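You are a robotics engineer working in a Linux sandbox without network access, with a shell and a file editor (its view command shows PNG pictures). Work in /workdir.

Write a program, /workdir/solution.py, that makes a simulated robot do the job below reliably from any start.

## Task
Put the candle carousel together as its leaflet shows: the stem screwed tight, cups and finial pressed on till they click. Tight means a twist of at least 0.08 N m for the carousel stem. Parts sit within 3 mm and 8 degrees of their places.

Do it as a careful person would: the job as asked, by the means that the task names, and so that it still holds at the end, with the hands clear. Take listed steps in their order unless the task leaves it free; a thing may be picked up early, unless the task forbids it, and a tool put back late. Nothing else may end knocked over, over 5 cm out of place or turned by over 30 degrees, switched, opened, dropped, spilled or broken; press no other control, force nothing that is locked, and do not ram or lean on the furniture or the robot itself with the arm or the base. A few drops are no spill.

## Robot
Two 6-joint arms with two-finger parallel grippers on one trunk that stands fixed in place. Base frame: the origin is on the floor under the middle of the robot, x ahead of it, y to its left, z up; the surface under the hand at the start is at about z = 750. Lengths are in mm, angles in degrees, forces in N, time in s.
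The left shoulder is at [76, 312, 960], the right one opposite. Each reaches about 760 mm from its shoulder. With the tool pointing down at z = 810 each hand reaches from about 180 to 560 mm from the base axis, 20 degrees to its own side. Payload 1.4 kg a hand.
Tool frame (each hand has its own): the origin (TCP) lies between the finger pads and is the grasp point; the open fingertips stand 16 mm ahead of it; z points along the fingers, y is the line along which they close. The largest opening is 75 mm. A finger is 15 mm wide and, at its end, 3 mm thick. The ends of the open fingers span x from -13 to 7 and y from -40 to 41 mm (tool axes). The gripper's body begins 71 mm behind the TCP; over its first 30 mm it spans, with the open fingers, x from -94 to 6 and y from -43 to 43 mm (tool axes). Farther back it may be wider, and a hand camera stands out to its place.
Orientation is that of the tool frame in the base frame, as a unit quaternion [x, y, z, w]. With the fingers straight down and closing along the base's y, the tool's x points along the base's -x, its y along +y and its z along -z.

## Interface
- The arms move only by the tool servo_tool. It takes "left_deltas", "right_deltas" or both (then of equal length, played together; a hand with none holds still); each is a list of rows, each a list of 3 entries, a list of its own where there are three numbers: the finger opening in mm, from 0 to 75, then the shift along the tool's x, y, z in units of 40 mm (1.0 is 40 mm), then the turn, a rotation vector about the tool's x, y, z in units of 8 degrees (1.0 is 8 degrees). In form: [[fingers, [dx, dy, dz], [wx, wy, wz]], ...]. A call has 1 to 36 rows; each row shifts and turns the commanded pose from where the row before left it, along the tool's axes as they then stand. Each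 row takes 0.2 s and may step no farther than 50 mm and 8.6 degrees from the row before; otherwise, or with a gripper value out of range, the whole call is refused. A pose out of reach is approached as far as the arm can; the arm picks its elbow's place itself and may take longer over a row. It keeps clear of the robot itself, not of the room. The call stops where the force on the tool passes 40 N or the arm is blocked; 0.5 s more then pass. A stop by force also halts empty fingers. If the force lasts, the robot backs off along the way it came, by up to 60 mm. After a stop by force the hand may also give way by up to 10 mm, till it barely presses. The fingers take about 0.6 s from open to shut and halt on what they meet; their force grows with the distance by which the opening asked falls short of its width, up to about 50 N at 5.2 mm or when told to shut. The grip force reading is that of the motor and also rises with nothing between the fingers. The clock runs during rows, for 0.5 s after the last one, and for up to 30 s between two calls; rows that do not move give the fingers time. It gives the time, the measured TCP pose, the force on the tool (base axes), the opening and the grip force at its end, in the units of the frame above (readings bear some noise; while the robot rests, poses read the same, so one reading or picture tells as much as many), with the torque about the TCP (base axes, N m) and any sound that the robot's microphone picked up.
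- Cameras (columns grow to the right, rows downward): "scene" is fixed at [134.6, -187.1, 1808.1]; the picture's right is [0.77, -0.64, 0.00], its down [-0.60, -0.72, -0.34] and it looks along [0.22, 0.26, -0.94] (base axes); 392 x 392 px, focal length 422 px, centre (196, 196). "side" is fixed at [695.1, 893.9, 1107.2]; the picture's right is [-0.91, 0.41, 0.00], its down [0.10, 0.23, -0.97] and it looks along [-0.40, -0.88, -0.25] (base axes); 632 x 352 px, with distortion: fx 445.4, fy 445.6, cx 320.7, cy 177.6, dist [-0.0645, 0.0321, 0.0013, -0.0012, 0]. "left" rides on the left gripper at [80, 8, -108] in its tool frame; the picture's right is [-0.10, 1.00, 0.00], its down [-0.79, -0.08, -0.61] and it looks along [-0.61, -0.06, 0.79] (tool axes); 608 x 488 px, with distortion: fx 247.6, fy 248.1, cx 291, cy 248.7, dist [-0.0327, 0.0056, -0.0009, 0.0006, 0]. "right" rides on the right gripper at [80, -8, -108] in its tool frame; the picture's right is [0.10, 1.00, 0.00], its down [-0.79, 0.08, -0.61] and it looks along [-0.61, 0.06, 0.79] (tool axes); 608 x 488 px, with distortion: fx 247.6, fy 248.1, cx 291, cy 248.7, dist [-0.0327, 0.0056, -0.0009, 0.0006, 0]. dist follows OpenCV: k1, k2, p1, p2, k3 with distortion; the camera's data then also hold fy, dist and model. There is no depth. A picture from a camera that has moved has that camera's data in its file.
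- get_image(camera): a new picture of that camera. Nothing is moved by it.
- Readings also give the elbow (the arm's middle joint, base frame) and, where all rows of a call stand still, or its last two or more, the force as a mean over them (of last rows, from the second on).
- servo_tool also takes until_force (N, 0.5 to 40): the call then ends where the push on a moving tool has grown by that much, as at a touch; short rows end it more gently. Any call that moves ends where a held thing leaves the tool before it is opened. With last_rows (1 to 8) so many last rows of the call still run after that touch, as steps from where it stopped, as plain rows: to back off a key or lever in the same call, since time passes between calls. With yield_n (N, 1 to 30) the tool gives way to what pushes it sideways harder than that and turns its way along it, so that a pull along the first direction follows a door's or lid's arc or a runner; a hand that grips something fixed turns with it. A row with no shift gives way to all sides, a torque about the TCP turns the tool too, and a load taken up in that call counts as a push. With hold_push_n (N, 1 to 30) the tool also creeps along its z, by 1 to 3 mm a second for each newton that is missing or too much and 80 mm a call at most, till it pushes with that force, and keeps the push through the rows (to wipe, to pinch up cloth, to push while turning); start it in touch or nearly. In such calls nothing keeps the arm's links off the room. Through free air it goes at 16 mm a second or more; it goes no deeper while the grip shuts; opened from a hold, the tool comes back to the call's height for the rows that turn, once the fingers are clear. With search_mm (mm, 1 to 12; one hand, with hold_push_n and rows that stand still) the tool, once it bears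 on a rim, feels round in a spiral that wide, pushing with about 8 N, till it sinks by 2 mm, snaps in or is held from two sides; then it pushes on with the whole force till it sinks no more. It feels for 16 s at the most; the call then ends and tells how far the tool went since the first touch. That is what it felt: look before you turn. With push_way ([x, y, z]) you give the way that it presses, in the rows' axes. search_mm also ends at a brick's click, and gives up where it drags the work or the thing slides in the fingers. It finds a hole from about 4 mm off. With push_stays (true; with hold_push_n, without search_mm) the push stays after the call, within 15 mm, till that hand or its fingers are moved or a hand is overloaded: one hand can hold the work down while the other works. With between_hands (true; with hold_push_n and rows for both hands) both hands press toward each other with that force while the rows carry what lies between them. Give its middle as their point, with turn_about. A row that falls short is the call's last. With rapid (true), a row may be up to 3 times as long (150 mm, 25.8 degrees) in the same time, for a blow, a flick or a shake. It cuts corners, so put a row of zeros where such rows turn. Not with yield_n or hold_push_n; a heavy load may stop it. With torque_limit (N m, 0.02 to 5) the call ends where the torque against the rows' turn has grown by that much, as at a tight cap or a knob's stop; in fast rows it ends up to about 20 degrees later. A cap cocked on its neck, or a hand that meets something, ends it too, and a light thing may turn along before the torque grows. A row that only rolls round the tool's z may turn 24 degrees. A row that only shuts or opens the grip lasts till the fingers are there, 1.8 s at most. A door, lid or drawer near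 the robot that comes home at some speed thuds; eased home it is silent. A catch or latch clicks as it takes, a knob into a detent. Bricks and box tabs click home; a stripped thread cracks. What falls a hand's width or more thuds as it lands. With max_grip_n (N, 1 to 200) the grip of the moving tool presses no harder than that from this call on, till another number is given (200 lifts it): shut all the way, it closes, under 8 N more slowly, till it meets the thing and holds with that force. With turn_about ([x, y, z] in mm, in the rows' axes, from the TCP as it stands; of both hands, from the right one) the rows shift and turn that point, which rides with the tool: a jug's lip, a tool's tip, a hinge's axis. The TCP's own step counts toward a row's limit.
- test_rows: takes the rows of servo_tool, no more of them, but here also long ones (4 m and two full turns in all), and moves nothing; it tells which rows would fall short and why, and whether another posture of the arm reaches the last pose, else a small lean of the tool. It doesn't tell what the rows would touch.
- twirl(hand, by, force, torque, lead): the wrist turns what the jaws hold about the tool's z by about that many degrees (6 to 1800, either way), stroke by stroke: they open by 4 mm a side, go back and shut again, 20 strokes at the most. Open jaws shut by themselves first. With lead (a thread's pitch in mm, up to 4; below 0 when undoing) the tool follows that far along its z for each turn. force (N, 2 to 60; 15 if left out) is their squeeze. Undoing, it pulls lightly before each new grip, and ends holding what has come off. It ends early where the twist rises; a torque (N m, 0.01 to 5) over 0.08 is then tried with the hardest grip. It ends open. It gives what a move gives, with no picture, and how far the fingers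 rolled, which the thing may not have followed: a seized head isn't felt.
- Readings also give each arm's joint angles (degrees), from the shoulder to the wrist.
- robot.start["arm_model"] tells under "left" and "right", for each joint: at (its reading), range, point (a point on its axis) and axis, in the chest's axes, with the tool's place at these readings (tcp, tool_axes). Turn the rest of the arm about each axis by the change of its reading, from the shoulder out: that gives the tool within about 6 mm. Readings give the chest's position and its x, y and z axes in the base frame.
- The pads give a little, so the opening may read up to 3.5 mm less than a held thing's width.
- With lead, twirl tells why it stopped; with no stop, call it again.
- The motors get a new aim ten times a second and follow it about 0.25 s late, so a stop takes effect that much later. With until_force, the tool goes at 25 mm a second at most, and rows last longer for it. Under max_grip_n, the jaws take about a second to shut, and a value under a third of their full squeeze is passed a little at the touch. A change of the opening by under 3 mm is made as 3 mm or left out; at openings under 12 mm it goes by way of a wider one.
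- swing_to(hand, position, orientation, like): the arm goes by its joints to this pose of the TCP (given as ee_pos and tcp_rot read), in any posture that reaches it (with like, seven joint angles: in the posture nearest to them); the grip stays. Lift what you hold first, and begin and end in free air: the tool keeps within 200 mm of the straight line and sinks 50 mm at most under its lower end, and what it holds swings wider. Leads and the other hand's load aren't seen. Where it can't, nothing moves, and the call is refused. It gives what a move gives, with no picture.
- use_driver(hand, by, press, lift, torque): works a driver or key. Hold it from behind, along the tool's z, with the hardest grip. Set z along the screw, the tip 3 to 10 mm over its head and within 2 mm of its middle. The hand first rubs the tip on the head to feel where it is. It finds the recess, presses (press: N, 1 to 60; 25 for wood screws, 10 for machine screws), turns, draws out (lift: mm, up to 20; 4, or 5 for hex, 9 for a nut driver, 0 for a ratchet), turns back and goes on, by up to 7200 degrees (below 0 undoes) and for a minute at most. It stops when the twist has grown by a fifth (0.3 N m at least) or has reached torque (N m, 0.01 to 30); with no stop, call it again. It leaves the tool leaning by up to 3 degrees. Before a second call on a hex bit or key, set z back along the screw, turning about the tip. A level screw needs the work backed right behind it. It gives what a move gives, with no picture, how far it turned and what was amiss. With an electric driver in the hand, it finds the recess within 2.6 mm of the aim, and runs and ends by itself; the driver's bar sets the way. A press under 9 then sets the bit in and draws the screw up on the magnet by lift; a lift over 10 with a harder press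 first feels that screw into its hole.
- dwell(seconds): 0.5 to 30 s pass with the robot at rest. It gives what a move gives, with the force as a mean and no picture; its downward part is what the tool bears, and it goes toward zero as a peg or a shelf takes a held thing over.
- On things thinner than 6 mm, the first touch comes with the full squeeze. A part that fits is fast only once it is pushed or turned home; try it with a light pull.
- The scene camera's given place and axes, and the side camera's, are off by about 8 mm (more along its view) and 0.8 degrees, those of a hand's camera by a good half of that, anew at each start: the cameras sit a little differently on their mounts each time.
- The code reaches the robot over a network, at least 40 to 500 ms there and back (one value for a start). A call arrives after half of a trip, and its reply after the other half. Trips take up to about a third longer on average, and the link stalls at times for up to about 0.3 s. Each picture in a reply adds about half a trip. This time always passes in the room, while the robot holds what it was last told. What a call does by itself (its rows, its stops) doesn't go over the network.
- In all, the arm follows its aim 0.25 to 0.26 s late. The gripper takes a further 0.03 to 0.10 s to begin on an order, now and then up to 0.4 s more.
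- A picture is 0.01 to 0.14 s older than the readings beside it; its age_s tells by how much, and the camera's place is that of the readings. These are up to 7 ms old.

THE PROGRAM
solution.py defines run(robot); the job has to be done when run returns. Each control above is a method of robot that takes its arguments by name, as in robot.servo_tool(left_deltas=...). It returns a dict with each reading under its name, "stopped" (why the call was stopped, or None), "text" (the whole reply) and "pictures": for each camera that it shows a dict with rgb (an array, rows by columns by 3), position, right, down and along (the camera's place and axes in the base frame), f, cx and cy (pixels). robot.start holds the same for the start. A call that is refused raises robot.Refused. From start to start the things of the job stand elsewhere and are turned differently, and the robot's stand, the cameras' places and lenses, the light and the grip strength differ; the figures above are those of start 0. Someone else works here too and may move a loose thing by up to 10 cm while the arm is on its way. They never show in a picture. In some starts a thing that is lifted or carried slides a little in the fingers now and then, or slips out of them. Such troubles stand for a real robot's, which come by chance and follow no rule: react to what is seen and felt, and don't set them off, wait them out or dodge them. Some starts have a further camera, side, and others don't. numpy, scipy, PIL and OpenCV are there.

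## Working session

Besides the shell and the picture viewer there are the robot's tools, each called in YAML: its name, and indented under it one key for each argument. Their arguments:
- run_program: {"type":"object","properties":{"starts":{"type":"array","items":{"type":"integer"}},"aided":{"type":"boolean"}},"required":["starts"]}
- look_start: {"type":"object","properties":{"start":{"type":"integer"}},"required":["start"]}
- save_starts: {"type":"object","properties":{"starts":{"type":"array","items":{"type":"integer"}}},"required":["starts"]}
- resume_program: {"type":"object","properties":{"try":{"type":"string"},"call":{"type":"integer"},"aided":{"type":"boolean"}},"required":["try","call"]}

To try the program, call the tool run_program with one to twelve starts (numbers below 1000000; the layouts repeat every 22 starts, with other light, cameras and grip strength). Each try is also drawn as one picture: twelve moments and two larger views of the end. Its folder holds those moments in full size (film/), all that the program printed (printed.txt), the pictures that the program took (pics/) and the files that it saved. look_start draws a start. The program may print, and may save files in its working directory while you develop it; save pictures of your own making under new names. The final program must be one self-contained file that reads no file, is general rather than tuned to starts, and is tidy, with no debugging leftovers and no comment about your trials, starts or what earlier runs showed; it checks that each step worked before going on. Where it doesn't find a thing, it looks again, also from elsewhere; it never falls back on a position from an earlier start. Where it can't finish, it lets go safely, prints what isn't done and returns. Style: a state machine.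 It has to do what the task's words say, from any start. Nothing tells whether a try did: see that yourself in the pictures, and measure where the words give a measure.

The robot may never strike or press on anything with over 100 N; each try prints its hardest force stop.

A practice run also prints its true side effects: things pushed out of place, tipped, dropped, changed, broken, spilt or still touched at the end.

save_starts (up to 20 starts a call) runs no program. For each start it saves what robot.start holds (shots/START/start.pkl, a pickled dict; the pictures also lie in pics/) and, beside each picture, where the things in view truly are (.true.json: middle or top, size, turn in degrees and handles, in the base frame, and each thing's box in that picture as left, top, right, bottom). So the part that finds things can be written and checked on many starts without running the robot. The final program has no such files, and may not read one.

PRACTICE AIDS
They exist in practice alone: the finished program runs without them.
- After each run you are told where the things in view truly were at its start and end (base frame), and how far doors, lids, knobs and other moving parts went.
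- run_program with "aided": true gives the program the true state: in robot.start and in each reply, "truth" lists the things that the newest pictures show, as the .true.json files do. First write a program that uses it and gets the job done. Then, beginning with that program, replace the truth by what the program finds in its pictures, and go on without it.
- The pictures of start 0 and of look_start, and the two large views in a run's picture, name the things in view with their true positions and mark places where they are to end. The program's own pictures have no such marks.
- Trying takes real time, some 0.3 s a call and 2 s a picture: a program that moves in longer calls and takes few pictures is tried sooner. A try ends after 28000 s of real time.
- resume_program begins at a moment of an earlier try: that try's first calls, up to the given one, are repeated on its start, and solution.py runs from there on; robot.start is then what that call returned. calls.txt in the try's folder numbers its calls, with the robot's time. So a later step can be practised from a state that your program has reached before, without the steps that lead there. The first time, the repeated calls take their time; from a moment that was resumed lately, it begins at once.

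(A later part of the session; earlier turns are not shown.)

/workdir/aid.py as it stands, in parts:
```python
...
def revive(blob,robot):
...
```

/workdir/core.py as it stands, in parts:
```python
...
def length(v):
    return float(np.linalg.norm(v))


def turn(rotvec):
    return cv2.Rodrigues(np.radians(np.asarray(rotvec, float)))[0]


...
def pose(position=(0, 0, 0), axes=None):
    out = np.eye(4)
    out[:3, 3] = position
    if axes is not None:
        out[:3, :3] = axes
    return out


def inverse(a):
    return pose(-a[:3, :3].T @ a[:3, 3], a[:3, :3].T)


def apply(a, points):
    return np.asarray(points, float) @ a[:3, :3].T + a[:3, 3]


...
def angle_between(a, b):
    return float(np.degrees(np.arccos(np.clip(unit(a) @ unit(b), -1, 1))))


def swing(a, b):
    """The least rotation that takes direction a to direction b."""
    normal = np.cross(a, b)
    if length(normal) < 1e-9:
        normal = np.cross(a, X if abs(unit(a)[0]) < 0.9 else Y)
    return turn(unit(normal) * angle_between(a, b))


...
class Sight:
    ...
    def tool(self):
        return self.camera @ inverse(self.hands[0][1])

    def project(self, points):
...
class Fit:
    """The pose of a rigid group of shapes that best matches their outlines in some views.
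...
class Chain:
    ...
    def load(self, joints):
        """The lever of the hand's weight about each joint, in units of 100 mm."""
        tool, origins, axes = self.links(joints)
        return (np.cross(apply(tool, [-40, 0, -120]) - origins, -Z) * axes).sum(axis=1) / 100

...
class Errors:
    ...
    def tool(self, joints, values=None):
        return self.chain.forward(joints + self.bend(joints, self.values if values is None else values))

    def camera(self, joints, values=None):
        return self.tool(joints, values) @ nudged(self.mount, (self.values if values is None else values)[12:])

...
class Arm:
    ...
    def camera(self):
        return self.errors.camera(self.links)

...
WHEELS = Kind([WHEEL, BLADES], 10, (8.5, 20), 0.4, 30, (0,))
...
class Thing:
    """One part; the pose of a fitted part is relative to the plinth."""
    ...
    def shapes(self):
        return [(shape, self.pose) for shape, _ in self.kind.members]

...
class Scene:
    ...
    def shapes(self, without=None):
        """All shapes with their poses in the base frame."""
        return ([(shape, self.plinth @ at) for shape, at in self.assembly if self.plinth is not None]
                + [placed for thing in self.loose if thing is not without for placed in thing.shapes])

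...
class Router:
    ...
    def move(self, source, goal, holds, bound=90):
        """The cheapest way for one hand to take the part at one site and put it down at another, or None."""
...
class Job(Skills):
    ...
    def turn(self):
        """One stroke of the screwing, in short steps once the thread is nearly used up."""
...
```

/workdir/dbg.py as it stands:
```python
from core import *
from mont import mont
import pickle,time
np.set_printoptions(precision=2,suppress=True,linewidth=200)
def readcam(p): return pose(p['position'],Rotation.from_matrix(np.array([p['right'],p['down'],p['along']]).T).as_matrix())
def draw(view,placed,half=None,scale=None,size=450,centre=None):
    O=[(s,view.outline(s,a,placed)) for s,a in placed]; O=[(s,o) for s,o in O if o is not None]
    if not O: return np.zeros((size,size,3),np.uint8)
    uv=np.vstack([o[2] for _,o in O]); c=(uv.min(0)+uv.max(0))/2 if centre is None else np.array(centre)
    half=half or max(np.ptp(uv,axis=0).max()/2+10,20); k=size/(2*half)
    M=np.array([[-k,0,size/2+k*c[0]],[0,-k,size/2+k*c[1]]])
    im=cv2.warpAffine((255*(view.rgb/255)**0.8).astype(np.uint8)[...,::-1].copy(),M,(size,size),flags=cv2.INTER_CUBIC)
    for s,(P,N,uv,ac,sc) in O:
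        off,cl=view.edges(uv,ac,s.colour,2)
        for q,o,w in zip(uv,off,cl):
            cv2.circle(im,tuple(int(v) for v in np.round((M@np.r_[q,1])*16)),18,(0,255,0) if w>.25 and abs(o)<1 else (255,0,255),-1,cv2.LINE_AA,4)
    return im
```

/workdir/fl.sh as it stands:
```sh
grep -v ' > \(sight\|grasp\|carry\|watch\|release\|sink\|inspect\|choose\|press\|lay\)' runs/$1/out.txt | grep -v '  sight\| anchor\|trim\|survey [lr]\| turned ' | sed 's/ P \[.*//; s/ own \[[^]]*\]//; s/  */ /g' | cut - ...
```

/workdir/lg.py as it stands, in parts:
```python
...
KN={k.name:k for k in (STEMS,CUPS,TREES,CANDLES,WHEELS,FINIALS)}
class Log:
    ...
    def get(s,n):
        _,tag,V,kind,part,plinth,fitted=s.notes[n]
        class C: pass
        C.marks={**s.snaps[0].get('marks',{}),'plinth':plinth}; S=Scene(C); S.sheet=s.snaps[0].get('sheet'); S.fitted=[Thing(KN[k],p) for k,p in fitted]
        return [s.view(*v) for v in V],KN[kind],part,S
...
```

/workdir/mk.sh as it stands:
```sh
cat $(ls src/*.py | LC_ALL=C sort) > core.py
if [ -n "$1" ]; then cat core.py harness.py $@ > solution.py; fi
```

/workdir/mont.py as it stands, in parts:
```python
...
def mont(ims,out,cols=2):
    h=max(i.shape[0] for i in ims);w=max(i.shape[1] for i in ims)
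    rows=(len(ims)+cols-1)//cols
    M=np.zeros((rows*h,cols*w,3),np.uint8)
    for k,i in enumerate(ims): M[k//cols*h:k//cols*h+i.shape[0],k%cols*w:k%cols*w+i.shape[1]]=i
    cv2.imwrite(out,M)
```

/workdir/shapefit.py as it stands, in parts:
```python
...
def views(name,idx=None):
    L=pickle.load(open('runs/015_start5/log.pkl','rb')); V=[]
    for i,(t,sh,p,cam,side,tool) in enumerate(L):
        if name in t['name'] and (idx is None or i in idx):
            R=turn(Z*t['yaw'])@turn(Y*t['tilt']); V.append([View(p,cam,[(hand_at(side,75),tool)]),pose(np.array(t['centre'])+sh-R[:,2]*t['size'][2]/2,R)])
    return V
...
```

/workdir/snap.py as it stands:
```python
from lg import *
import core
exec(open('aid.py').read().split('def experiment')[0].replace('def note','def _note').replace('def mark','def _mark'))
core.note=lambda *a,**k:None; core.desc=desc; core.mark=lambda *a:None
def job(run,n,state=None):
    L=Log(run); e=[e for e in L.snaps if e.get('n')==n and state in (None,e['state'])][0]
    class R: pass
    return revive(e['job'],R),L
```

```bash
cd /workdir; cat t60.py; cat t65.py; cat lg.py; sh fl.sh 035_start61 | tail -60
```

```text
from lg import *
import sys
L=Log(sys.argv[1]); L.show([int(a) for a in sys.argv[2:]],size=400,cols=3,half=None)
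from lg import *
import sys
L=Log(sys.argv[1]); ims=[]
for n in map(int,sys.argv[2:]):
    V,K,part,S=L.get(n); v=V[0]; P=apply(part,K.points)
    print(n,v.camera[:3,3].round(),v.project(apply(part,K.middle)),v.shows(P).mean(),[h.hides(m[:3,3],apply(m@inverse(v.camera),P),1).mean() for h,m in v.hands],[round(v.reaches(P,[s]).mean(),2) for s in S.fixtures])
    im=v.rgb.astype(np.uint8)[...,::-1].copy()
    for q in v.project(P): cv2.circle(im,(int(q[0]),int(q[1])),1,(0,255,0),-1)
    ims.append(cv2.resize(im,(608,488)))
cv2.imwrite('v1.png',np.hstack(ims))
from dbg import *
import glob
KN={k.name:k for k in (STEMS,CUPS,TREES,CANDLES,WHEELS,FINIALS)}
class Log:
    def __init__(s,run):
        s.d=sorted(glob.glob(f'runs/{run}*'))[0]; s.L=pickle.load(open(s.d+'/log.pkl','rb')); s.files=[f for f in sorted(glob.glob(s.d+'/pics/*.png'),key=lambda f:int(f.split('/')[-1].split('_')[0])) if '/000_' not in f]
        s.notes={e[0]:e for e in s.L if isinstance(e,tuple)}; s.snaps=[e for e in s.L if isinstance(e,dict)]
    def view(s,p,cam,hands):
        v=View({**p,'rgb':cv2.imread(s.files[p['k']])[...,::-1]},cam); v.hands=[(hand_at(sd,round(w)),m) for sd,w,m in hands]; return v
    def get(s,n):
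        _,tag,V,kind,part,plinth,fitted=s.notes[n]
        class C: pass
        C.marks={**s.snaps[0].get('marks',{}),'plinth':plinth}; S=Scene(C); S.sheet=s.snaps[0].get('sheet'); S.fitted=[Thing(KN[k],p) for k,p in fitted]
        return [s.view(*v) for v in V],KN[kind],part,S
    def show(s,ns,out='v1.png',size=300,cols=4,half=None,all=True):
        ims=[]
        for n in ns:
            V,K,part,S=s.get(n)
            for v in V:
                c=v.project(apply(part,K.middle*0.5))[0]
                im=draw(v,Thing(K,part).shapes+(S.shapes() if all else []),half=half or 45*250/length(part[:3,3]-v.camera[:3,3]),centre=c,size=size); cv2.putText(im,str(n),(3,15),0,.5,(255,255,255),1); ims.append(im)
        mont(ims,out,cols)
1315 hover m [0.64 0.84 0.58] miss [-10.97 -0.81 25.73] lean [ 8.37 -6.35] T [416, -119, 840] 50 11
1324 laid 0.78 [-3.1 2.6 -5. -9.3 1. -0.1] 
1327 choose candle [317. 63. 756.] 90 l c18 l-70 a13 180/19>-40/69 seat 18 
1329 target candle 0.83 [ 1. 2.1 2.4 -0. -2.6 0.2] T [319, 64, 756] 90 90
1331 above 0.82 [-0.6 -0.9 0.5 0. -0.9 0.3] T [319, 64, 756] 90 90
1338 grip 2.0 11.8 20.4 
1345 hover m [0.64 0.85 0.57] miss [ 1.19 -2.66 26.83] lean [ 0.24 -1.98] T [424, -118, 842] 45 2
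1348 hover m [0.63 0.86 0.62] miss [ 0.23 -1.26 21.55] lean [0.33 0.75] T [423, -115, 836] 45 2
1355 landed m [0.56 0.79 0.6 ] miss [1.04 0.62 1.44] lean [-3.11 3.36] T [422, -112, 816] 46 5
1359 sunk m [0.56 0.85 0.63] miss [1.11 0.17 0.43] lean [0.27 0.17] T [424, -114, 815] 46 1
1364 check candle 0.65 180 [ 0.2 -0.7 -0.2 -1. -0. 0. ] T [423, -114, 815] 46 0
1364 > search cpu 745
1364 choose vane wheel [ 516. -242. 778.] 0 r c17 l-50 a10 0/50>59/49 seat 17 
1367 target vane wheel 0.61 [-0.2 5.4 -1.7 -0.5 0.1 0.3] T [517, -245, 776] -90 0
1369 above 0.44 [-0.7 -0.6 -0.3 -0.4 -0. -0.6] T [517, -245, 776] -90 0
1374 grip 1.3 14.1 28.4 
1378 DROP vane wheel [ 528. -236. 833.] 0.4 
carry: test drop
1378 > recover cpu 756
1382 > search cpu 756
1387 found vane wheel 0.72 [ 530. -236. 778.] 1 
1387 choose vane wheel [ 530. -236. 778.] 1 r c17 l-59 a10 29/59>49/59 seat 17 
1389 target vane wheel 0.61 [-1.6 -0.2 -1.3 0.6 0.3 0.2] T [530, -244, 776] -90 0
1391 above 0.42 [-1. -0.4 -0.7 -0.4 -0.2 -0.4] T [530, -244, 776] -90 0
1397 grip 0.8 14.1 28.5 
1402 hover m [0.74 0.74 0.6 ] miss [-0.67 1.84 42.2 ] lean [-1.04 -0.6 ] T [471, -65, 934] -42 1
1410 landed m [0.75 0.78 0.68] miss [-0.64 -0.72 19.08] lean [-0.97 -0.39] T [472, -68, 911] -51 0
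1414 sunk m [0.79 0.79 0.57] miss [ 0.15 -0.59 -0.69] lean [ 0.38 -0.4 ] T [473, -68, 891] -51 1
1419 check vane wheel 0.47 298 [ 0.1 -0.7 -0.8 0.5 -0.3 -0.2] T [473, -68, 891] -51 0
1419 > search cpu 775
1419 choose finial [ 636. -340. 758.] 89 r c53 l-70 a13 -43/21>39/69 seat 53 
1423 target finial 0.78 [-2. 9. -1.8 -1.2 -0.4 1.8] T [635, -341, 758] 21 90
1425 above 0.8 [ 2.7 -1.3 1. 0.2 0.1 -0.3] T [635, -341, 758] 21 90
1437 grip 2.3 14.7 51.7 
1441 DROP finial [ 661. -340. 883.] 0.0 
carry: test drop
1441 > recover cpu 778
recover: out of reach
1444 > recover cpu 778
recover: out of reach
1447 > recover cpu 778
recover: out of reach
1450 > recover cpu 778
recover: out of reach
1453 > recover cpu 778
recover: out of reach
1456 > recover cpu 778
recover: out of reach
1459 > recover cpu 778
recover: out of reach
1462 > recover cpu 778
recover: out of reach
1465 > recover cpu 778
recover: out of reach
1468 > recover cpu 778
recover: out of reach
1471 > recover cpu 778
recover: out of reach
1474 > recover cpu 778
end cpu 778.332543013
```

```bash
cd /workdir; export OMP_NUM_THREADS=1; python t60.py 035_start61 544 550 903
```

```text
(no output)
```

View /workdir/v1.png

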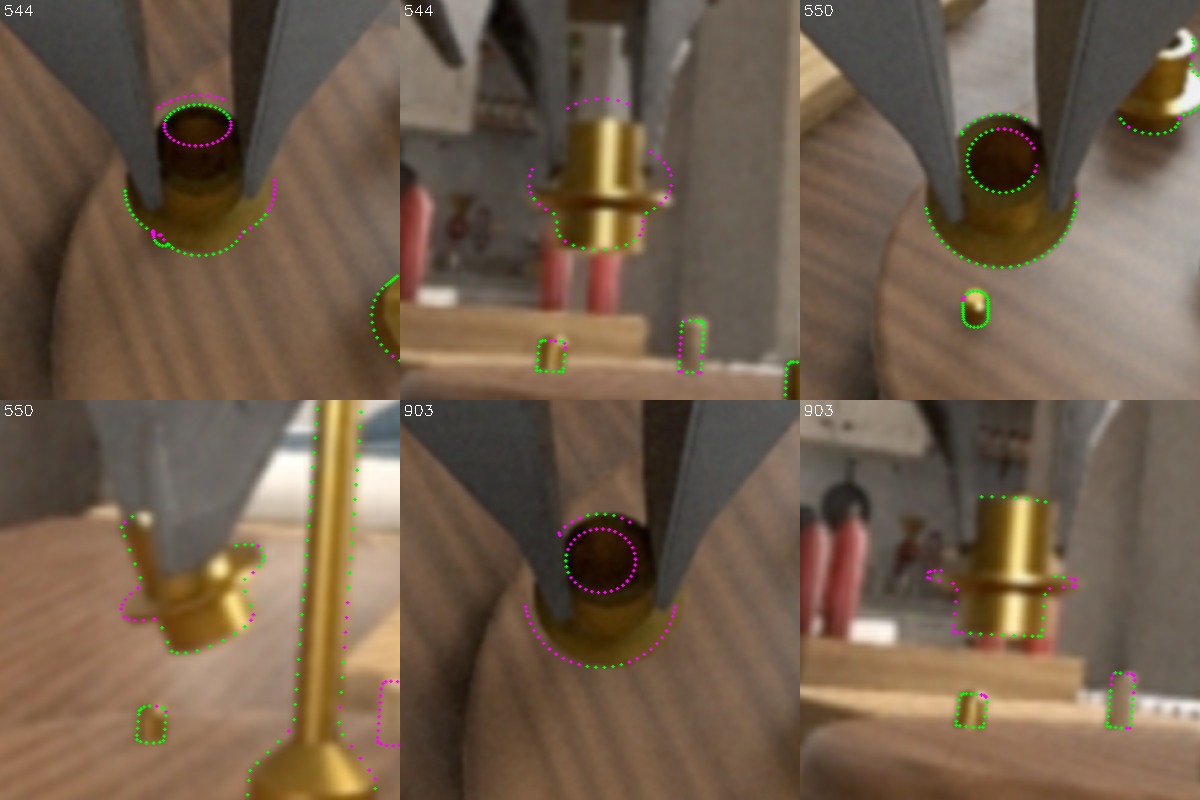

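```bash
cd /workdir; export OMP_NUM_THREADS=1; grep '^\(544\|550\|556\|903\|914\|943\|992\|399\|441\) ' runs/035_start61/out.txt | cut -c1-200; cat > t70.py <<'E'
from lg import *
import sys
L=Log(sys.argv[1]); ims=[]
for n in map(int,sys.argv[2:]):
    V,K,part,S=L.get(n)
    for v in V:
        im=draw(v,Thing(K,part).shapes+S.shapes(),half=300,centre=(304,244),size=700); ims.append(im)
mont(ims,'v1.png',2)
E
python t70.py 035_start61 903
```

```text
399 hover m [0.8  0.74 0.62] miss [ 3.08 -5.74 27.75] lean [-1.74  1.42] own [-0.   2.   0.5] T [525, -26, 812] 35 3 P [473, -67] -92
441 hover m [0.71 0.67 0.54] miss [ 6.37 -5.08 21.82] lean [-7.83 -5.9 ] own [-4.5  2.5  0.7] T [524, -123, 806] 103 7 P [473, -67] -92
544 hover m [0.88 0.65 0.42] miss [ 4.45 -9.45 30.98] lean [ 8.27 24.57] own [-0.6 -1.9  0.4] T [433, -20, 810] 46 3 P [473, -67] -91
544 > carry cpu 165
550 hover m [0.89 0.74 0.63] miss [11.5   0.89 23.81] lean [-20.7 -14. ] own [0.5 0.8 0.9] T [432, -21, 806] 14 26 P [473, -67] -91
550 > carry cpu 173
556 hover m [0.82 0.63 0.42] miss [ 4.7  -6.86 20.76] lean [ 7.75 22.21] own [-2.8 -2.3  0. ] T [433, -19, 801] 46 2 P [473, -67] -91
556 > carry cpu 179
903 hover m [0.84 0.73 0.29] miss [ 3.02 -1.44 19.02] lean [-1.74  1.38] own [-0.3 -1.2 -0.1] T [430, -20, 803] 45 3 P [473, -67] -91
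914 landed m [0.81 0.65 0.25] miss [ 0.05 -0.5   6.54] lean [-0.51  1.46] own [-0.7  0.5 -1.9] T [427, -19, 791] 45 1 P [473, -67] -91
943 landed m [0.83 0.69 0.31] miss [-1.92  1.1   0.51] lean [1.   1.98] own [ 0.1  0.3 -0.3] T [426, -17, 785] 45 0 P [473, -67] -91
943 > press cpu 583
992 hover m [0.86 0.63 0.5 ] miss [ 8.14 -2.23 16.68] lean [-0.71 -0.92] own [-2.1  0.9  3. ] T [431, -116, 801] -118 1 P [473, -67] -91
```

View /workdir/v1.png

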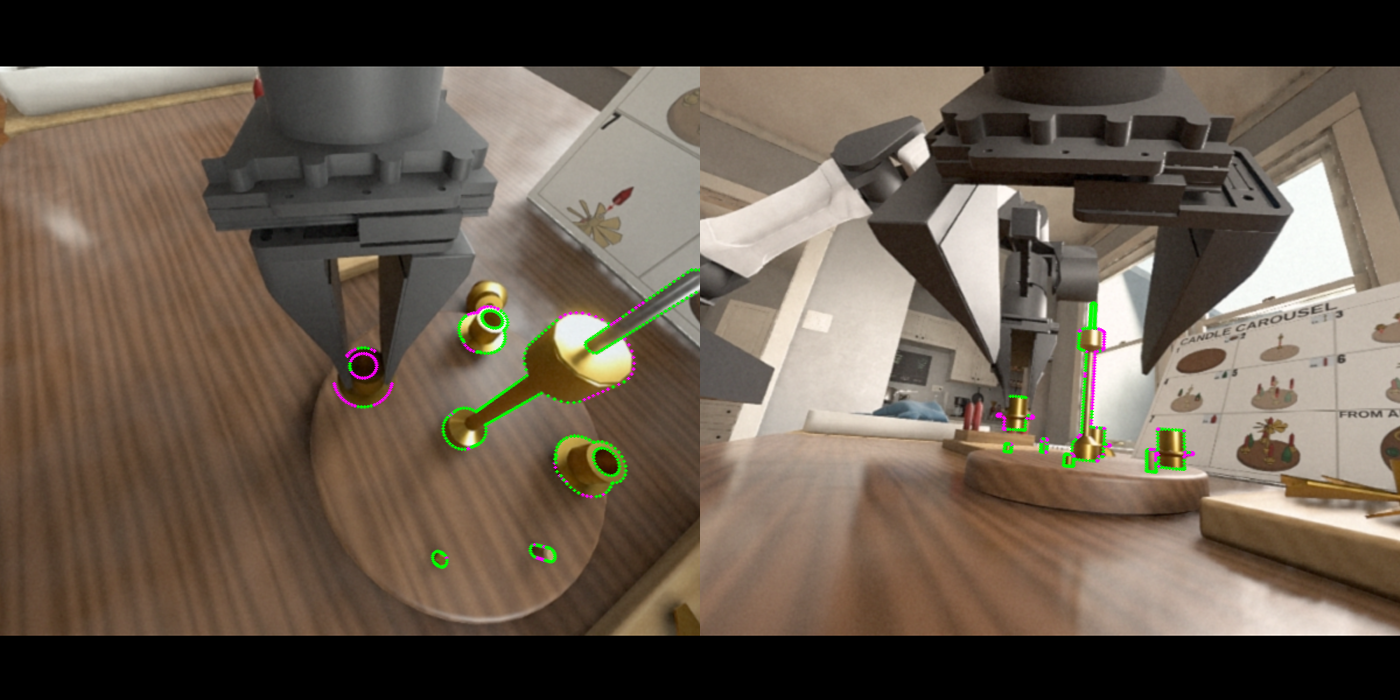

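```bash
cd /workdir; export OMP_NUM_THREADS=1; cat > t71.py <<'E'
from lg import *
import sys
L=Log('035_start61')
for n in (544,550,556,562,903,914,943):
    V,K,part,S=L.get(n); v=V[0]
    print(n,'held',(inverse(v.tool)@part)[:3,3].round(1),'axis',(inverse(v.tool)@part)[:3,2].round(2),'plinth',apply(inverse(S.plinth),part[:3,3]).round(1), 'cam',apply(inverse(S.plinth),V[0].camera[:3,3]).round(1),apply(inverse(S.plinth),V[1].camera[:3,3]).round(1))
V,K,part,S=L.get(550); held=inverse(V[0].tool)@part
V,K,part,S=L.get(903); at=V[0].tool@held
f=Fit(V[:1],K.members,at,[2,2,2,2,2,.01]); print(f.merit,apply(inverse(S.plinth),f.pose[:3,3]).round(1),f.pose[:3,2])
ims=[draw(v,Thing(K,f.pose).shapes+S.shapes(),half=70,centre=v.project(f.pose[:3,3])[0],size=600) for v in V]
mont(ims,'v1.png',2)
E
python t71.py
```

```text
544 held [ 3.1 -0.6 26.7] axis [-0.29 -0.   -0.96] plinth [ 43.5 -38.7  31. ] cam [ 72.3   1.8 186.2] [160.2 205.6  10.2]
550 held [-5.1 -0.7 29.8] axis [ 0.16 -0.   -0.99] plinth [ 36.6 -49.1  23.8] cam [139.8  18.8 140.4] [-56.8 232.2  83.8]
556 held [ 2.  -0.8 27.3] axis [-0.26 -0.   -0.96] plinth [ 43.3 -41.3  20.8] cam [ 72.1   4.1 176.1] [158.3 202.8  13.2]
562 held [-5.4 -0.9 29.2] axis [ 0.17 -0.   -0.99] plinth [ 39.3 -46.6  24.2] cam [141.4  18.8 143.4] [-61.1 232.3  85.1]
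903 held [-5.3 -0.1 27.1] axis [ 0.16 -0.   -0.99] plinth [ 45.  -46.7  19. ] cam [ 77.1   3.3 178.5] [153.2 203.2  16.6]
914 held [-5.4 -0.2 27.5] axis [ 0.15  0.   -0.99] plinth [ 48.  -47.6   6.5] cam [ 76.8   3.2 166.8] [151.2 202.4  16.7]
943 held [-5.4 -0.1 27.8] axis [ 0.13  0.   -0.99] plinth [ 50.  -49.1   0.5] cam [ 75.3   2.8 161.2] [148.7 202.1  17.8]
0.36212108456589054 [ 43.4 -46.   18.4] [-0.02  0.03  1.  ]
```

View /workdir/v1.png

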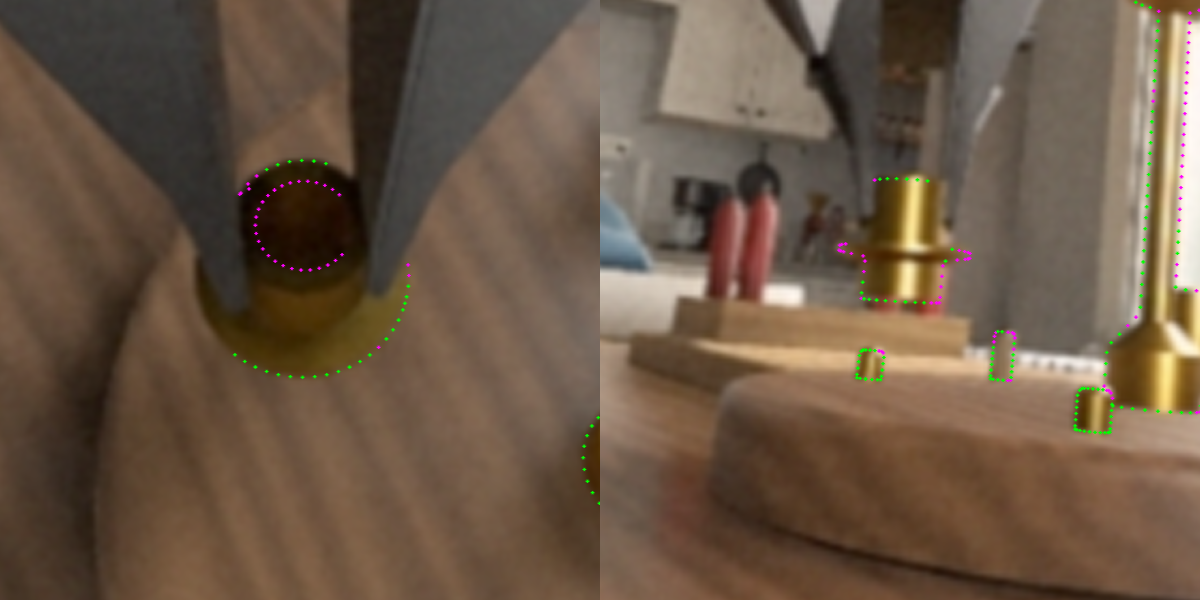

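```bash
cd /workdir; cat > t72.py <<'E'
import glob,re,sys,numpy as np
rows=[]
for d in sorted(sum([glob.glob('runs/%s_*'%r) for r in sys.argv[1:]],[])):
    kind=None
    for l in open(d+'/out.txt'):
        m=re.match(r'\d+ choose (\S+)',l)
        if m: kind=m.group(1)
        m=re.match(r'(\d+) (hover|landed|sunk) m \[(.*?)\] miss \[(.*?)\] lean \[(.*?)\].* T \[(.*?)\] (-?\d+) (\d+)',l)
        if m:
            ms=np.array(m.group(3).split(),float); lean=np.hypot(*np.array(m.group(5).split(),float)); t=int(m.group(8))
            rows.append((d,kind,int(m.group(1)),m.group(2),ms,lean,t))
print(len(rows))
for k in sorted({r[1] for r in rows}):
    R=[r for r in rows if r[1]==k and not ('035_start61' in r[0] and 556<r[2]<900)]
    print(k,len(R),'merit pct',np.percentile([r[4][-1] for r in R],[1,5,25,50]).round(2),'own',np.percentile([r[4][0] for r in R],[1,5,25,50]).round(2),'partner',np.percentile([r[4][1] for r in R if len(r[4])>2],[1,5,25,50]).round(2),'one view',sum(len(r[4])<3 for r in R))
    for r in R:
        if abs(r[5]-r[6]-.5)>4.5: print('   ',r[0][5:],r[2],r[3],r[4],round(r[5]),r[6])
E
python t72.py 032 033 034 035
```

```text
735
candle 216 merit pct [0.54 0.6  0.68 0.73] own [0.48 0.53 0.61 0.66] partner [0.58 0.66 0.72 0.76] one view 0
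    032_start58 673 landed [0.52 0.8  0.61] 2 7
cup 190 merit pct [0.27 0.31 0.43 0.52] own [0.03 0.45 0.67 0.73] partner [0.37 0.47 0.63 0.7 ] one view 3
    033_start45 353 hover [0.8  0.86 0.54] 3 9
    033_start45 380 landed [0.75 0.87 0.58] 24 9
    033_start45 384 hover [0.79 0.85 0.61] 24 9
    035_start61 544 hover [0.88 0.65 0.42] 26 3
    035_start61 556 hover [0.82 0.63 0.42] 24 2
finial 42 merit pct [0.31 0.35 0.41 0.48] own [0.2  0.21 0.64 0.67] partner [0.47 0.49 0.51 0.64] one view 0
    032_start66 1021 landed [0.66 0.52 0.49] 1 6
    033_start48 792 landed [0.72 0.67 0.47] 25 2
    033_start49 766 landed [0.2  0.73 0.45] 31 1
    033_start49 770 hover [0.2  0.75 0.41] 31 1
stem 74 merit pct [0.59 0.6  0.64 0.68] own [0.63 0.67 0.79 0.87] partner [0.61 0.63 0.71 0.77] one view 0
tree 105 merit pct [0.34 0.36 0.43 0.5 ] own [0.32 0.35 0.55 0.62] partner [0.42 0.45 0.53 0.61] one view 0
vane 53 merit pct [0.28 0.32 0.44 0.49] own [0.66 0.68 0.72 0.75] partner [0.54 0.57 0.71 0.76] one view 0
```

```bash
cd /workdir; export OMP_NUM_THREADS=1; cat > t73.py <<'E'
from lg import *
import sys
ims=[]
for a in sys.argv[1:]:
    run,n=a.split(':'); L=Log(run); V,K,part,S=L.get(int(n))
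    for v in V:
        c=v.project(apply(part,K.middle*0.5))[0]
        im=draw(v,Thing(K,part).shapes+S.shapes(),half=45*250/length(part[:3,3]-v.camera[:3,3]),centre=c,size=330); cv2.putText(im,a[-8:],(3,15),0,.5,(255,255,255),1); ims.append(im)
mont(ims,'v1.png',4)
E
python t73.py 033_start45:353 033_start45:380 033_start48:792 033_start49:766; sh fl.sh 033_start45 | awk '$1>340 && $1<420';  sh fl.sh 033_start48 | awk '$1>770 && $1<830'; sh fl.sh 033_start49 | awk '$1>750 && $1<830'
```

```text
342 grip 7.3 18.0 53.0 
348 hover m [0.76 0.82 0.49] miss [11.27 2.09 18.5 ] lean [3.91 4.17] T [555, -7, 806] 178 3
353 hover m [0.8 0.86 0.54] miss [ 4.74 2.49 21.66] lean [-1.38 -2.51] T [552, -9, 807] -132 9
380 landed m [0.75 0.87 0.58] miss [-1.9 -9.14 6.22] lean [ 0.2 24.13] T [546, -12, 791] -132 9
384 hover m [0.79 0.85 0.61] miss [-2.01 -8.98 15.63] lean [ 0.46 24.12] T [546, -12, 800] -132 9
398 laid 0.54 [-0.7 -1.2 -1.2 -8.8 0.2 -5. ] 
401 choose cup [450. 222. 783.] 0 r c30 l-50 a10 50/49>42/50 seat 30 
405 above 0.78 [-0.3 1.7 -0.8 0.1 0. -0. ] T [457, 222, 780] 165 0
415 grip 3.1 16.8 53.0 
771 press 17 [ 0.23 -1.65 2.39] None None 
772 press 21 [ 0.56 -1.37 2.19] None None 
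773 press 25 [-0.69 -2.72 1.73] stopped in row 11 (right hand): the arm was blocked (hand on something outside); the commanded pos
774 press 29 [-3.58 -6.1 -1.06] stopped in row 9 (right hand): the arm was blocked (hand on something outside); the commanded pose
774 > recover cpu 251
782 hover m [0.75 0.69 0.37] miss [-3.26 2.83 14.97] lean [ 0.54 -0.22] T [483, 103, 931] -172 1
792 landed m [0.72 0.67 0.47] miss [1.31 0.47 0.43] lean [-21.38 -12.53] T [487, 99, 919] -174 2
793 press 13 [ 1.68 0.73 -0.27] None snap 
796 > review cpu 258
803 check tree 0.74 116 [-0.5 -1.3 -0.3 0.5 0.4 -0. ] T [494, 168, 799] -57 0
803 check tree 0.57 115 [-1.2 -0.8 2.6 1. 1.2 -0. ] T [479, 29, 799] -74 0
803 check candle 0.68 62 [-0.7 -2.1 1.1 -0.4 0.9 -0. ] T [540, 142, 815] 33 0
803 check candle 0.73 64 [ 0.5 -0.1 0.4 0.1 1.5 -0. ] T [529, 46, 815] 43 0
803 check candle 0.79 134 [ 0.6 -1.5 -1.2 0.7 -0.1 -0. ] T [444, 152, 815] 53 0
803 check candle 0.73 138 [-0.5 -1.6 -0.7 0.4 0.1 0. ] T [434, 57, 815] -66 0
753 hover m [0.2 0.74 0.54] miss [ 0.15 1.92 22.84] lean [-0.79 -1.56] T [482, 105, 940] 154 2
766 landed m [0.2 0.73 0.45] miss [ 4.66 -0.42 11.28] lean [-30.08 9.35] T [482, 104, 926] 154 1
770 hover m [0.2 0.75 0.41] miss [ 5.24 -0.59 14.34] lean [-29.68 9.38] T [482, 103, 927] 154 1
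788 laid 0.55 [ 3.7 2.7 4.4 0.1 -0.8 130. ] 
791 choose finial [324. 62. 765.] 0 l c23 l9 a10 49/9>42/10 seat 23 
794 > search cpu 259
799 found finial 0.78 [316. 68. 762.] 90 
799 choose finial [316. 68. 762.] 90 r c42 l-70 a10 -39/19>42/70 seat 42 
804 above 0.8 [-0.7 -0.2 0.9 -0.1 -0.1 -0.2] T [321, 68, 758] -129 90
809 grip 1.0 14.7 60.6 
814 hover m [0.72 0.61 0.41] miss [ 9.84 1.26 27.96] lean [-0.88 -1.09] T [491, 105, 943] -148 0
819 hover m [0.77 0.65 0.49] miss [ 0.29 4.03 22.3 ] lean [-2.05 -0.7 ] T [480, 105, 939] -157 1
827 landed m [0.73 0.62 0.58] miss [-0.33 -0.85 1.61] lean [-0.29 1.33] T [480, 101, 918] -158 2
828 press 13 [-0.31 0.98 1.73] None snap 
```

View /workdir/v1.png

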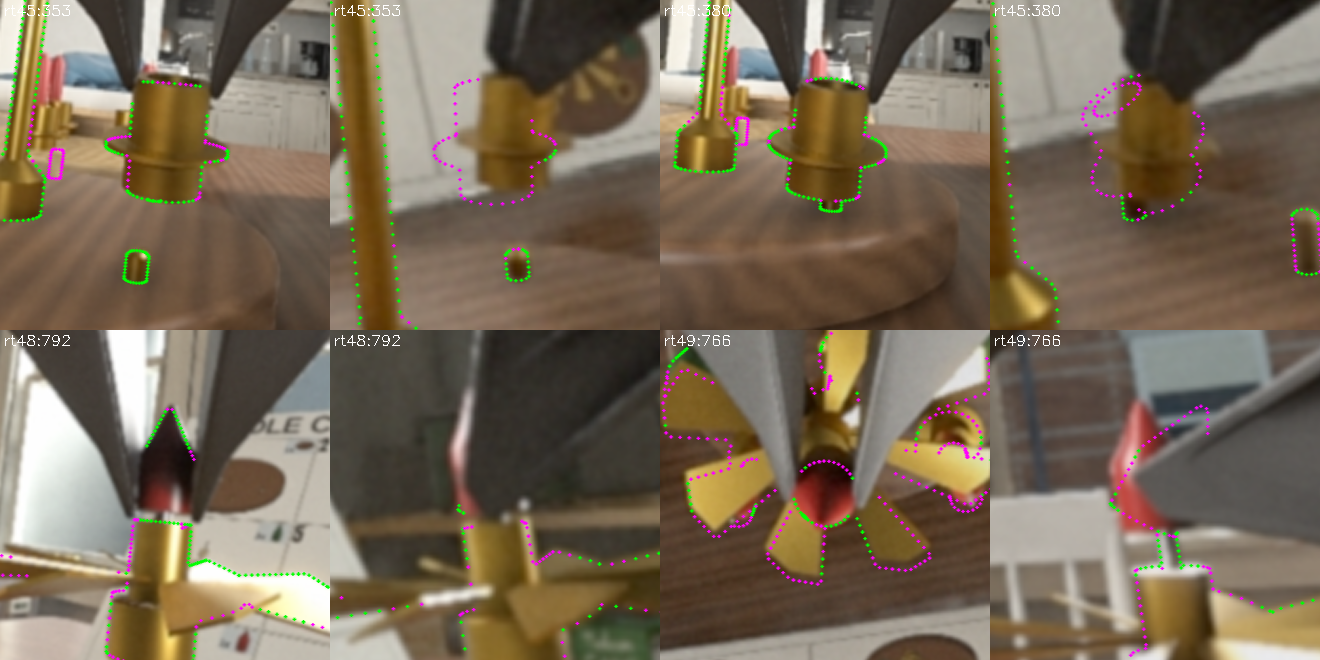

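```bash
cd /workdir; export OMP_NUM_THREADS=1; sh mk.sh; cat > t74.py <<'E'
# collects gauge events with their priors
from snap import *
import re,sys
ev=[]
for d in sorted(sum([glob.glob('runs/%s_*'%r) for r in ('032','033','034','035')],[])):
    L=Log(d[5:]); T={}
    for l in open(d+'/out.txt'):
        m=re.match(r'(\d+) (hover|landed|sunk|tight) m \[(.*?)\] miss .* T \[(.*?)\] (-?\d+) (\d+)',l)
        if m: T[int(m.group(1))]=(m.group(2),np.array(m.group(3).split(),float),int(m.group(6)))
    class R: pass
    cur=None;last=None
    for e in L.L:
        if isinstance(e,dict) and e.get('state')=='watch':
            try: J=revive(e['job'],R)
            except Exception as x: print(d,x); cur=None; continue
            cur=(J.held,J.move.hold.point,[(t.kind.name,t.pose) for t in J.scene.loose])
        elif isinstance(e,tuple) and e[1] in ('hover','landed','sunk') and cur and e[0] in T:
            if '035_start61' in d and 570<e[0]<900: continue
            V,K,part,S=L.get(e[0])
            ev.append(dict(run=d[5:],n=e[0],tag=e[1],kind=K.name,prior=cur[0],point=cur[1],loose=cur[2],m=T[e[0]][1],tilt=T[e[0]][2]))
            cur=(inverse(V[0].tool)@part,)+cur[1:]
pickle.dump(ev,open('gauges.pkl','wb')); print(len(ev))
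E
python t74.py; cat > t75.py <<'E'
from lg import *
import sys,time
ev=pickle.load(open('gauges.pkl','rb')); logs={}
def centred(held,point):
    gripped = apply(inverse(held), point) * Z
    axes = swing(held[:3, 2], held[:3, 2] * [1, 0, 1]) @ held[:3, :3]
    return pose(apply(held, gripped) * [1, 0, 1] - axes @ gripped, axes)
def make(views,kind,held,point,others):
    tool=views[0].tool
    def fit_from(angle, play, views=views):
        at = tool @ pose(point, turn(Y * angle)) @ pose(-point) @ centred(held,point)
        axes = np.c_[np.cross(tool[:3, 1], at[:3, 2]), tool[:3, 1], at[:3, 2]]
        return Fit(views, kind.members, at, [play, 0.5, play, 0.7, play, play if kind is WHEELS else 0.01], axes, others)
    return fit_from
def V0(views,kind,held,point,others):
    fit_from=make(views,kind,held,point,others)
    fit = fit_from(0, 2.5)
    if fit.merit < 0.5:
        slid = max((fit_from(angle, 5) for angle in range(-48, 49, 12)), key=lambda each: each.merit)
        fit = slid if slid.merit > fit.merit + 0.08 else fit
    return fit.pose,fit.merit
def rate(views,kind,fit,others):
    each=[Fit([v],kind.members,fit.pose,[1,1,1,.3,.3,.01],others=others,reaches=(3,1.5)) for v in views]
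    return np.array([f.merit for f in each]),np.array([len(f.hits) for f in each])
def allfits(views,kind,held,point,others):
    fit_from=make(views,kind,held,point,others); out=[]
    for a,p in [(0,2.5)]+[(a,5) for a in range(-48,49,12)]:
        f=fit_from(a,p); out.append((a,p,f.pose,f.merit,len(f.hits),*rate(views,kind,f,others)))
    return out
if __name__=='__main__':
    part_i=int(sys.argv[1]); rng=np.random.default_rng(part_i); res=[]
    bad={('033_start45',353),('033_start45',380),('033_start48',792),('033_start49',766),('035_start61',544),('035_start61',556)}
    sel=[e for i,e in enumerate(ev) if (e['run'],e['n']) in bad or e['kind']=='finial' or (e['m'][-1]<0.5 and i%2==0) or i%9==0]
    print(len(sel),flush=True)
    for e in sel[part_i::2]:
        if e['run'] not in logs: logs={e['run']:Log(e['run'])}
        V,K,part,S=logs[e['run']].get(e['n']); S.loose=[Thing(KN[k],p) for k,p in e['loose']]; others=S.shapes()
        r=dict(e,part=part,bad=(e['run'],e['n']) in bad)
        prior=e['prior']
        if (e['run'],e['n'])==('035_start61',556) or (e['run'],e['n'])==('035_start61',544): pass
        r['fits']=allfits(V,K,prior,e['point'],others)
        ang=rng.choice([-1,1])*rng.uniform(12,40); p=e['point']
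        slid=pose(p+np.array([rng.normal(0,2),0,rng.normal(0,3)]),turn(Y*ang))@pose(-p)@prior
        r['slid']=allfits(V,K,slid,p,others); r['ang']=ang
        res.append(r)
    pickle.dump(res,open('g%d.pkl'%part_i,'wb'))
E
(time timeout 560 python t75.py 0) > g0.txt 2>&1 & (time timeout 560 python t75.py 1) > g1.txt 2>&1; wait; cat g0.txt g1.txt
```

```text
682
186

real	3m2.937s
user	3m0.739s
sys	0m0.212s
186

real	2m56.787s
user	2m54.691s
sys	0m0.276s
```

```bash
cd /workdir; export OMP_NUM_THREADS=1; cat > t76.py <<'E'
from lg import *
R=pickle.load(open('g0.pkl','rb'))+pickle.load(open('g1.pkl','rb'))
def v0(F):
    if F[0][3]>=0.5: return F[0]
    b=max(F[1:],key=lambda f:f[3]); return b if b[3]>F[0][3]+0.08 else F[0]
def mk(trig,margin,k,pen=0,trigmin=0,mix=0):
    def sc(f):
        m,n=f[5],f[6]; w=n/(n+k); return (1-mix)*(m@w)/max(w.sum(),1e-6)+mix*f[3]-pen*abs(f[0])/48
    def v(F):
        if sc(F[0])>=trig and (F[0][5][F[0][6]>10].min(initial=1)>trigmin): return F[0]
        b=max(F[1:],key=sc); return b if sc(b)>sc(F[0])+margin else F[0]
    return v
def ev(v,show=False):
    out=[]
    for key in ('fits','slid'):
        bad=[]
        for r in R:
            f=v(r[key]); lean=angle_between(f[2][:3,2],Z)
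            wrong=abs(lean-r['tilt']-.5)>6 or (not r['bad'] and length(f[2][:3,3]-r['part'][:3,3])>3)
            if wrong: bad.append((r['run'],r['n'],r['kind'],round(lean),r['tilt'],round(r['ang']),f[5].round(2),f[6]))
        out.append(len(bad))
        if show:
            for b in bad: print('  ',key,*b)
    return out
print('v0',ev(v0,True))
for trig in (.5,.6,1):
  for margin in (.03,.05,.08):
    for k in (5,20):
      for mix in (0,.5):
        print(trig,margin,k,mix,ev(mk(trig,margin,k,0,0,mix)),ev(mk(trig,margin,k,0.04,0.3,mix)))
E
python t76.py
```

```text
   fits 032_start66 999 finial 1 2 22 [0.38 0.48] [26 34]
   fits 032_start66 1046 finial 5 1 -24 [0.42 0.55] [31 35]
   fits 033_start49 766 finial 34 1 29 [0.6  0.21] [39 40]
   fits 035_start61 556 cup 24 2 22 [0.43 0.29] [84 42]
   fits 032_start66 987 finial 7 2 -23 [0.39 0.5 ] [30 38]
   fits 032_start66 1025 finial 1 7 -18 [0.41 0.54] [30 34]
   fits 032_start66 1042 finial 3 2 -21 [0.23 0.64] [28 36]
   fits 033_start48 792 finial 26 2 20 [0.41 0.48] [27  5]
   fits 033_start49 770 finial 33 1 36 [0.58 0.17] [39 39]
   fits 035_start61 544 cup 27 3 -25 [0.46 0.3 ] [85 40]
   fits 035_start61 568 cup 25 2 -13 [0.44 0.28] [82 43]
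   slid 032_start54 316 cup 13 1 -26 [0.45 0.32] [80 43]
   slid 032_start55 349 cup 14 3 14 [0.25 0.2 ] [81 38]
   slid 032_start55 759 finial 10 1 38 [0.74 0.49] [32 20]
   slid 032_start66 864 candle 14 2 12 [0.53 0.68] [63 60]
   slid 032_start66 999 finial 1 2 22 [0.38 0.46] [26 34]
   slid 032_start66 1046 finial 6 1 -24 [0.43 0.56] [31 37]
   slid 033_start46 390 cup 12 2 -14 [0.33 0.34] [77 44]
   slid 033_start48 761 finial 62 2 -39 [0.43 0.18] [42  3]
   slid 033_start48 782 finial 36 1 36 [0.47 0.09] [63 26]
   slid 033_start49 312 cup 12 2 -32 [0.38 0.26] [84 45]
   slid 033_start49 374 cup 27 1 27 [0.4  0.22] [90 39]
   slid 033_start49 766 finial 31 1 29 [0.68 0.19] [54 41]
   slid 033_start49 814 finial 5 0 26 [0.3  0.49] [38 31]
   slid 034_start53 479 cup 11 1 14 [0.76 0.32] [87 31]
   slid 034_start53 995 finial 18 1 21 [0.67 0.39] [48 21]
   slid 035_start61 556 cup 24 2 22 [0.43 0.28] [80 42]
   slid 035_start61 914 cup 24 1 23 [0.33 0.3 ] [71 41]
   slid 035_start61 932 cup 11 1 -36 [0.26 0.38] [63 44]
   slid 032_start50 316 cup 14 3 -39 [0.51 0.16] [85 32]
   slid 032_start50 391 cup 25 1 21 [0.39 0.37] [90 37]
   slid 032_start52 514 tree 10 2 -18 [0.58 0.47] [89 34]
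   slid 032_start52 782 finial 1 2 -32 [0.44 0.53] [41 36]
   slid 032_start54 303 cup 12 3 -29 [0.42 0.24] [80 38]
   slid 032_start54 645 candle 13 2 -19 [0.54 0.63] [53 52]
   slid 032_start55 752 finial 15 2 -35 [0.73 0.58] [32 22]
   slid 032_start58 469 cup 11 1 -29 [0.42 0.28] [77 35]
   slid 032_start58 537 tree 35 1 -35 [0.49 0.09] [57 29]
   slid 032_start66 987 finial 9 2 -23 [0.39 0.48] [30 38]
   slid 032_start66 1003 finial 1 2 28 [0.37 0.39] [30 39]
   slid 032_start66 1009 finial 2 5 -22 [0.34 0.39] [31 39]
   slid 032_start66 1042 finial 3 2 -21 [0.25 0.64] [28 36]
   slid 032_start66 1051 finial 31 2 34 [0.42 0.15] [35 21]
   slid 033_start46 399 cup 26 1 23 [0.33 0.28] [90 36]
   slid 033_start48 769 finial 9 0 12 [0.41 0.53] [38 12]
   slid 033_start48 792 finial 28 2 20 [0.42 0.36] [28  5]
   slid 033_start49 322 cup 12 1 37 [0.37 0.28] [84 30]
   slid 033_start49 400 cup 10 0 -35 [0.32 0.39] [80 27]
   slid 033_start49 770 finial 33 1 36 [0.59 0.19] [39 40]
   slid 034_start53 88 stem 4 0 -27 [0.7  0.56] [219  80]
   slid 034_start53 987 finial 28 2 32 [0.55 0.37] [52 31]
   slid 035_start60 612 tree 12 0 -13 [0.36 0.27] [92 31]
   slid 035_start61 544 cup 24 3 -25 [0.44 0.31] [85 42]
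   slid 035_start61 568 cup 27 2 -13 [0.44 0.31] [82 43]
   slid 035_start61 921 cup 11 2 -39 [0.28 0.36] [63 43]
   slid 035_start61 936 cup 13 1 -16 [0.27 0.33] [62 40]
   slid 035_start62 390 cup 17 2 15 [0.38 0.31] [87 51]
   slid 035_start62 575 cup 12 2 -13 [0.41 0.29] [74 38]
v0 [11, 47]
0.5 0.03 5 0 [12, 33] [10, 36]
0.5 0.03 5 0.5 [14, 34] [10, 38]
0.5 0.03 20 0 [13, 33] [10, 35]
0.5 0.03 20 0.5 [15, 35] [12, 39]
0.5 0.05 5 0 [10, 36] [6, 39]
0.5 0.05 5 0.5 [11, 34] [9, 42]
0.5 0.05 20 0 [9, 36] [6, 38]
0.5 0.05 20 0.5 [12, 37] [9, 44]
0.5 0.08 5 0 [6, 40] [6, 44]
0.5 0.08 5 0.5 [7, 40] [7, 47]
0.5 0.08 20 0 [6, 43] [6, 44]
0.5 0.08 20 0.5 [7, 41] [7, 47]
0.6 0.03 5 0 [14, 28] [12, 31]
0.6 0.03 5 0.5 [14, 32] [10, 36]
0.6 0.03 20 0 [15, 29] [12, 31]
0.6 0.03 20 0.5 [16, 33] [12, 37]
0.6 0.05 5 0 [10, 31] [6, 34]
0.6 0.05 5 0.5 [11, 32] [9, 40]
0.6 0.05 20 0 [10, 32] [6, 34]
0.6 0.05 20 0.5 [12, 35] [9, 42]
0.6 0.08 5 0 [6, 35] [6, 39]
0.6 0.08 5 0.5 [7, 38] [7, 45]
0.6 0.08 20 0 [6, 39] [6, 40]
0.6 0.08 20 0.5 [7, 39] [7, 45]
1 0.03 5 0 [14, 27] [12, 30]
1 0.03 5 0.5 [15, 29] [11, 33]
1 0.03 20 0 [15, 28] [12, 30]
1 0.03 20 0.5 [17, 30] [13, 34]
1 0.05 5 0 [10, 30] [6, 33]
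1 0.05 5 0.5 [11, 29] [9, 37]
1 0.05 20 0 [10, 31] [6, 33]
1 0.05 20 0.5 [12, 32] [9, 39]
1 0.08 5 0 [6, 34] [6, 38]
1 0.08 5 0.5 [7, 35] [7, 42]
1 0.08 20 0 [6, 38] [6, 39]
1 0.08 20 0.5 [7, 36] [7, 42]
```

```bash
cd /workdir; export OMP_NUM_THREADS=1; cat > t77.py <<'E'
from lg import *
ev=pickle.load(open('gauges.pkl','rb')); logs={}
for e in ev:
    if e['run'] not in logs: logs={e['run']:Log(e['run'])}
    _,tag,V,kind,part,plinth,fitted=logs[e['run']].notes[e['n']]
    tool=V[0][1]@inverse(V[0][2][0][2]); held=inverse(tool)@part; p=e['prior']
    a=angle_between(held[:3,2],p[:3,2]); g=apply(inverse(p),e['point']); d=apply(held,g)-e['point']
    if a>5 or length(d)>4.5: print(e['run'],e['n'],e['tag'],e['kind'],'angle %.0f'%a,'shift',d.round(1),'truth tilt',e['tilt'],'seen %.0f'%angle_between(part[:3,2],Z),e['m'])
E
python t77.py
```

```text
032_start50 467 hover tree angle 1 shift [ 1.7 -0.6 -4.2] truth tilt 2 seen 2 [0.64 0.59 0.59]
032_start52 665 landed candle angle 9 shift [-0.2  0.1 -0.6] truth tilt 6 seen 6 [0.56 0.74 0.6 ]
032_start54 474 hover tree angle 1 shift [ 3.1 -0.1 -4.4] truth tilt 2 seen 2 [0.71 0.7  0.55]
032_start55 375 hover cup angle 0 shift [ 3.8 -0.2 -4.4] truth tilt 2 seen 2 [0.78 0.54]
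032_start58 673 landed candle angle 1 shift [-4.4 -0.1  3.5] truth tilt 7 seen 2 [0.52 0.8  0.61]
032_start58 677 hover candle angle 5 shift [ 2.6 -0.3 -1.5] truth tilt 7 seen 4 [0.58 0.82 0.77]
032_start58 773 sunk vane wheel angle 15 shift [-3.  -0.2  0.4] truth tilt 12 seen 10 [0.72 0.75 0.27]
032_start66 1042 landed finial angle 1 shift [-0.7  4.6  0.8] truth tilt 2 seen 1 [0.64 0.47 0.4 ]
032_start66 1051 hover finial angle 2 shift [ 0.7 -5.6  3.4] truth tilt 2 seen 3 [0.6  0.53 0.4 ]
033_start45 348 hover cup angle 8 shift [-3.4  0.6 10.3] truth tilt 3 seen 6 [0.76 0.82 0.49]
033_start45 380 landed cup angle 27 shift [-5.6 -0.   5.6] truth tilt 9 seen 25 [0.75 0.87 0.58]
033_start48 450 hover cup angle 1 shift [-1.8  0.1  4.5] truth tilt 3 seen 2 [0.82 0.56 0.54]
033_start48 658 hover candle angle 2 shift [ 2.3 -0.  -4.3] truth tilt 1 seen 2 [0.75 0.81 0.79]
033_start48 792 landed finial angle 26 shift [1.2 0.4 0.1] truth tilt 2 seen 26 [0.72 0.67 0.47]
033_start49 766 landed finial angle 32 shift [ 1.7  0.2 -0.1] truth tilt 1 seen 34 [0.2  0.73 0.45]
033_start49 814 hover finial angle 1 shift [-4.8 -0.5  3.8] truth tilt 0 seen 1 [0.72 0.61 0.41]
034_start53 866 hover candle angle 1 shift [ 3.1 -0.1 -3.4] truth tilt 1 seen 2 [0.69 0.87 0.73]
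034_start57 837 hover candle angle 1 shift [ 2.  -0.1 -4.1] truth tilt 1 seen 2 [0.73 0.8  0.81]
035_start60 79 hover stem angle 1 shift [ 2.1 -0.1 -5.1] truth tilt 3 seen 3 [0.79 0.87 0.68]
035_start60 488 hover cup angle 1 shift [-0.2 -0.7  4.5] truth tilt 2 seen 2 [0.6  0.42 0.5 ]
035_start61 441 hover cup angle 8 shift [ 4.1  0.1 -5.4] truth tilt 7 seen 10 [0.71 0.67 0.54]
035_start61 544 hover cup angle 27 shift [-3.3 -0.6 -3.7] truth tilt 3 seen 27 [0.88 0.65 0.42]
035_start61 550 hover cup angle 26 shift [ 0.7 -0.2  3.3] truth tilt 26 seen 26 [0.89 0.74 0.63]
035_start61 556 hover cup angle 24 shift [-2.6 -0.  -2.2] truth tilt 2 seen 24 [0.82 0.63 0.42]
035_start61 562 hover cup angle 25 shift [ 1.5 -0.2  2.6] truth tilt 25 seen 25 [0.92 0.76 0.61]
035_start61 568 hover cup angle 24 shift [-2.2  0.2 -2.6] truth tilt 2 seen 25 [0.84 0.66 0.41]
035_start61 1315 hover candle angle 12 shift [-0.1 -0.6 -2.2] truth tilt 11 seen 11 [0.64 0.84 0.58]
035_start61 1355 landed candle angle 7 shift [-1.  -0.   1.5] truth tilt 5 seen 5 [0.56 0.79 0.6 ]
035_start62 839 hover candle angle 1 shift [-2.8 -0.8 -9.2] truth tilt 2 seen 2 [0.82 0.79 0.81]
035_start63 912 hover candle angle 2 shift [ -1.5  -0.3 -15.4] truth tilt 2 seen 3 [0.76 0.77 0.76]
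```

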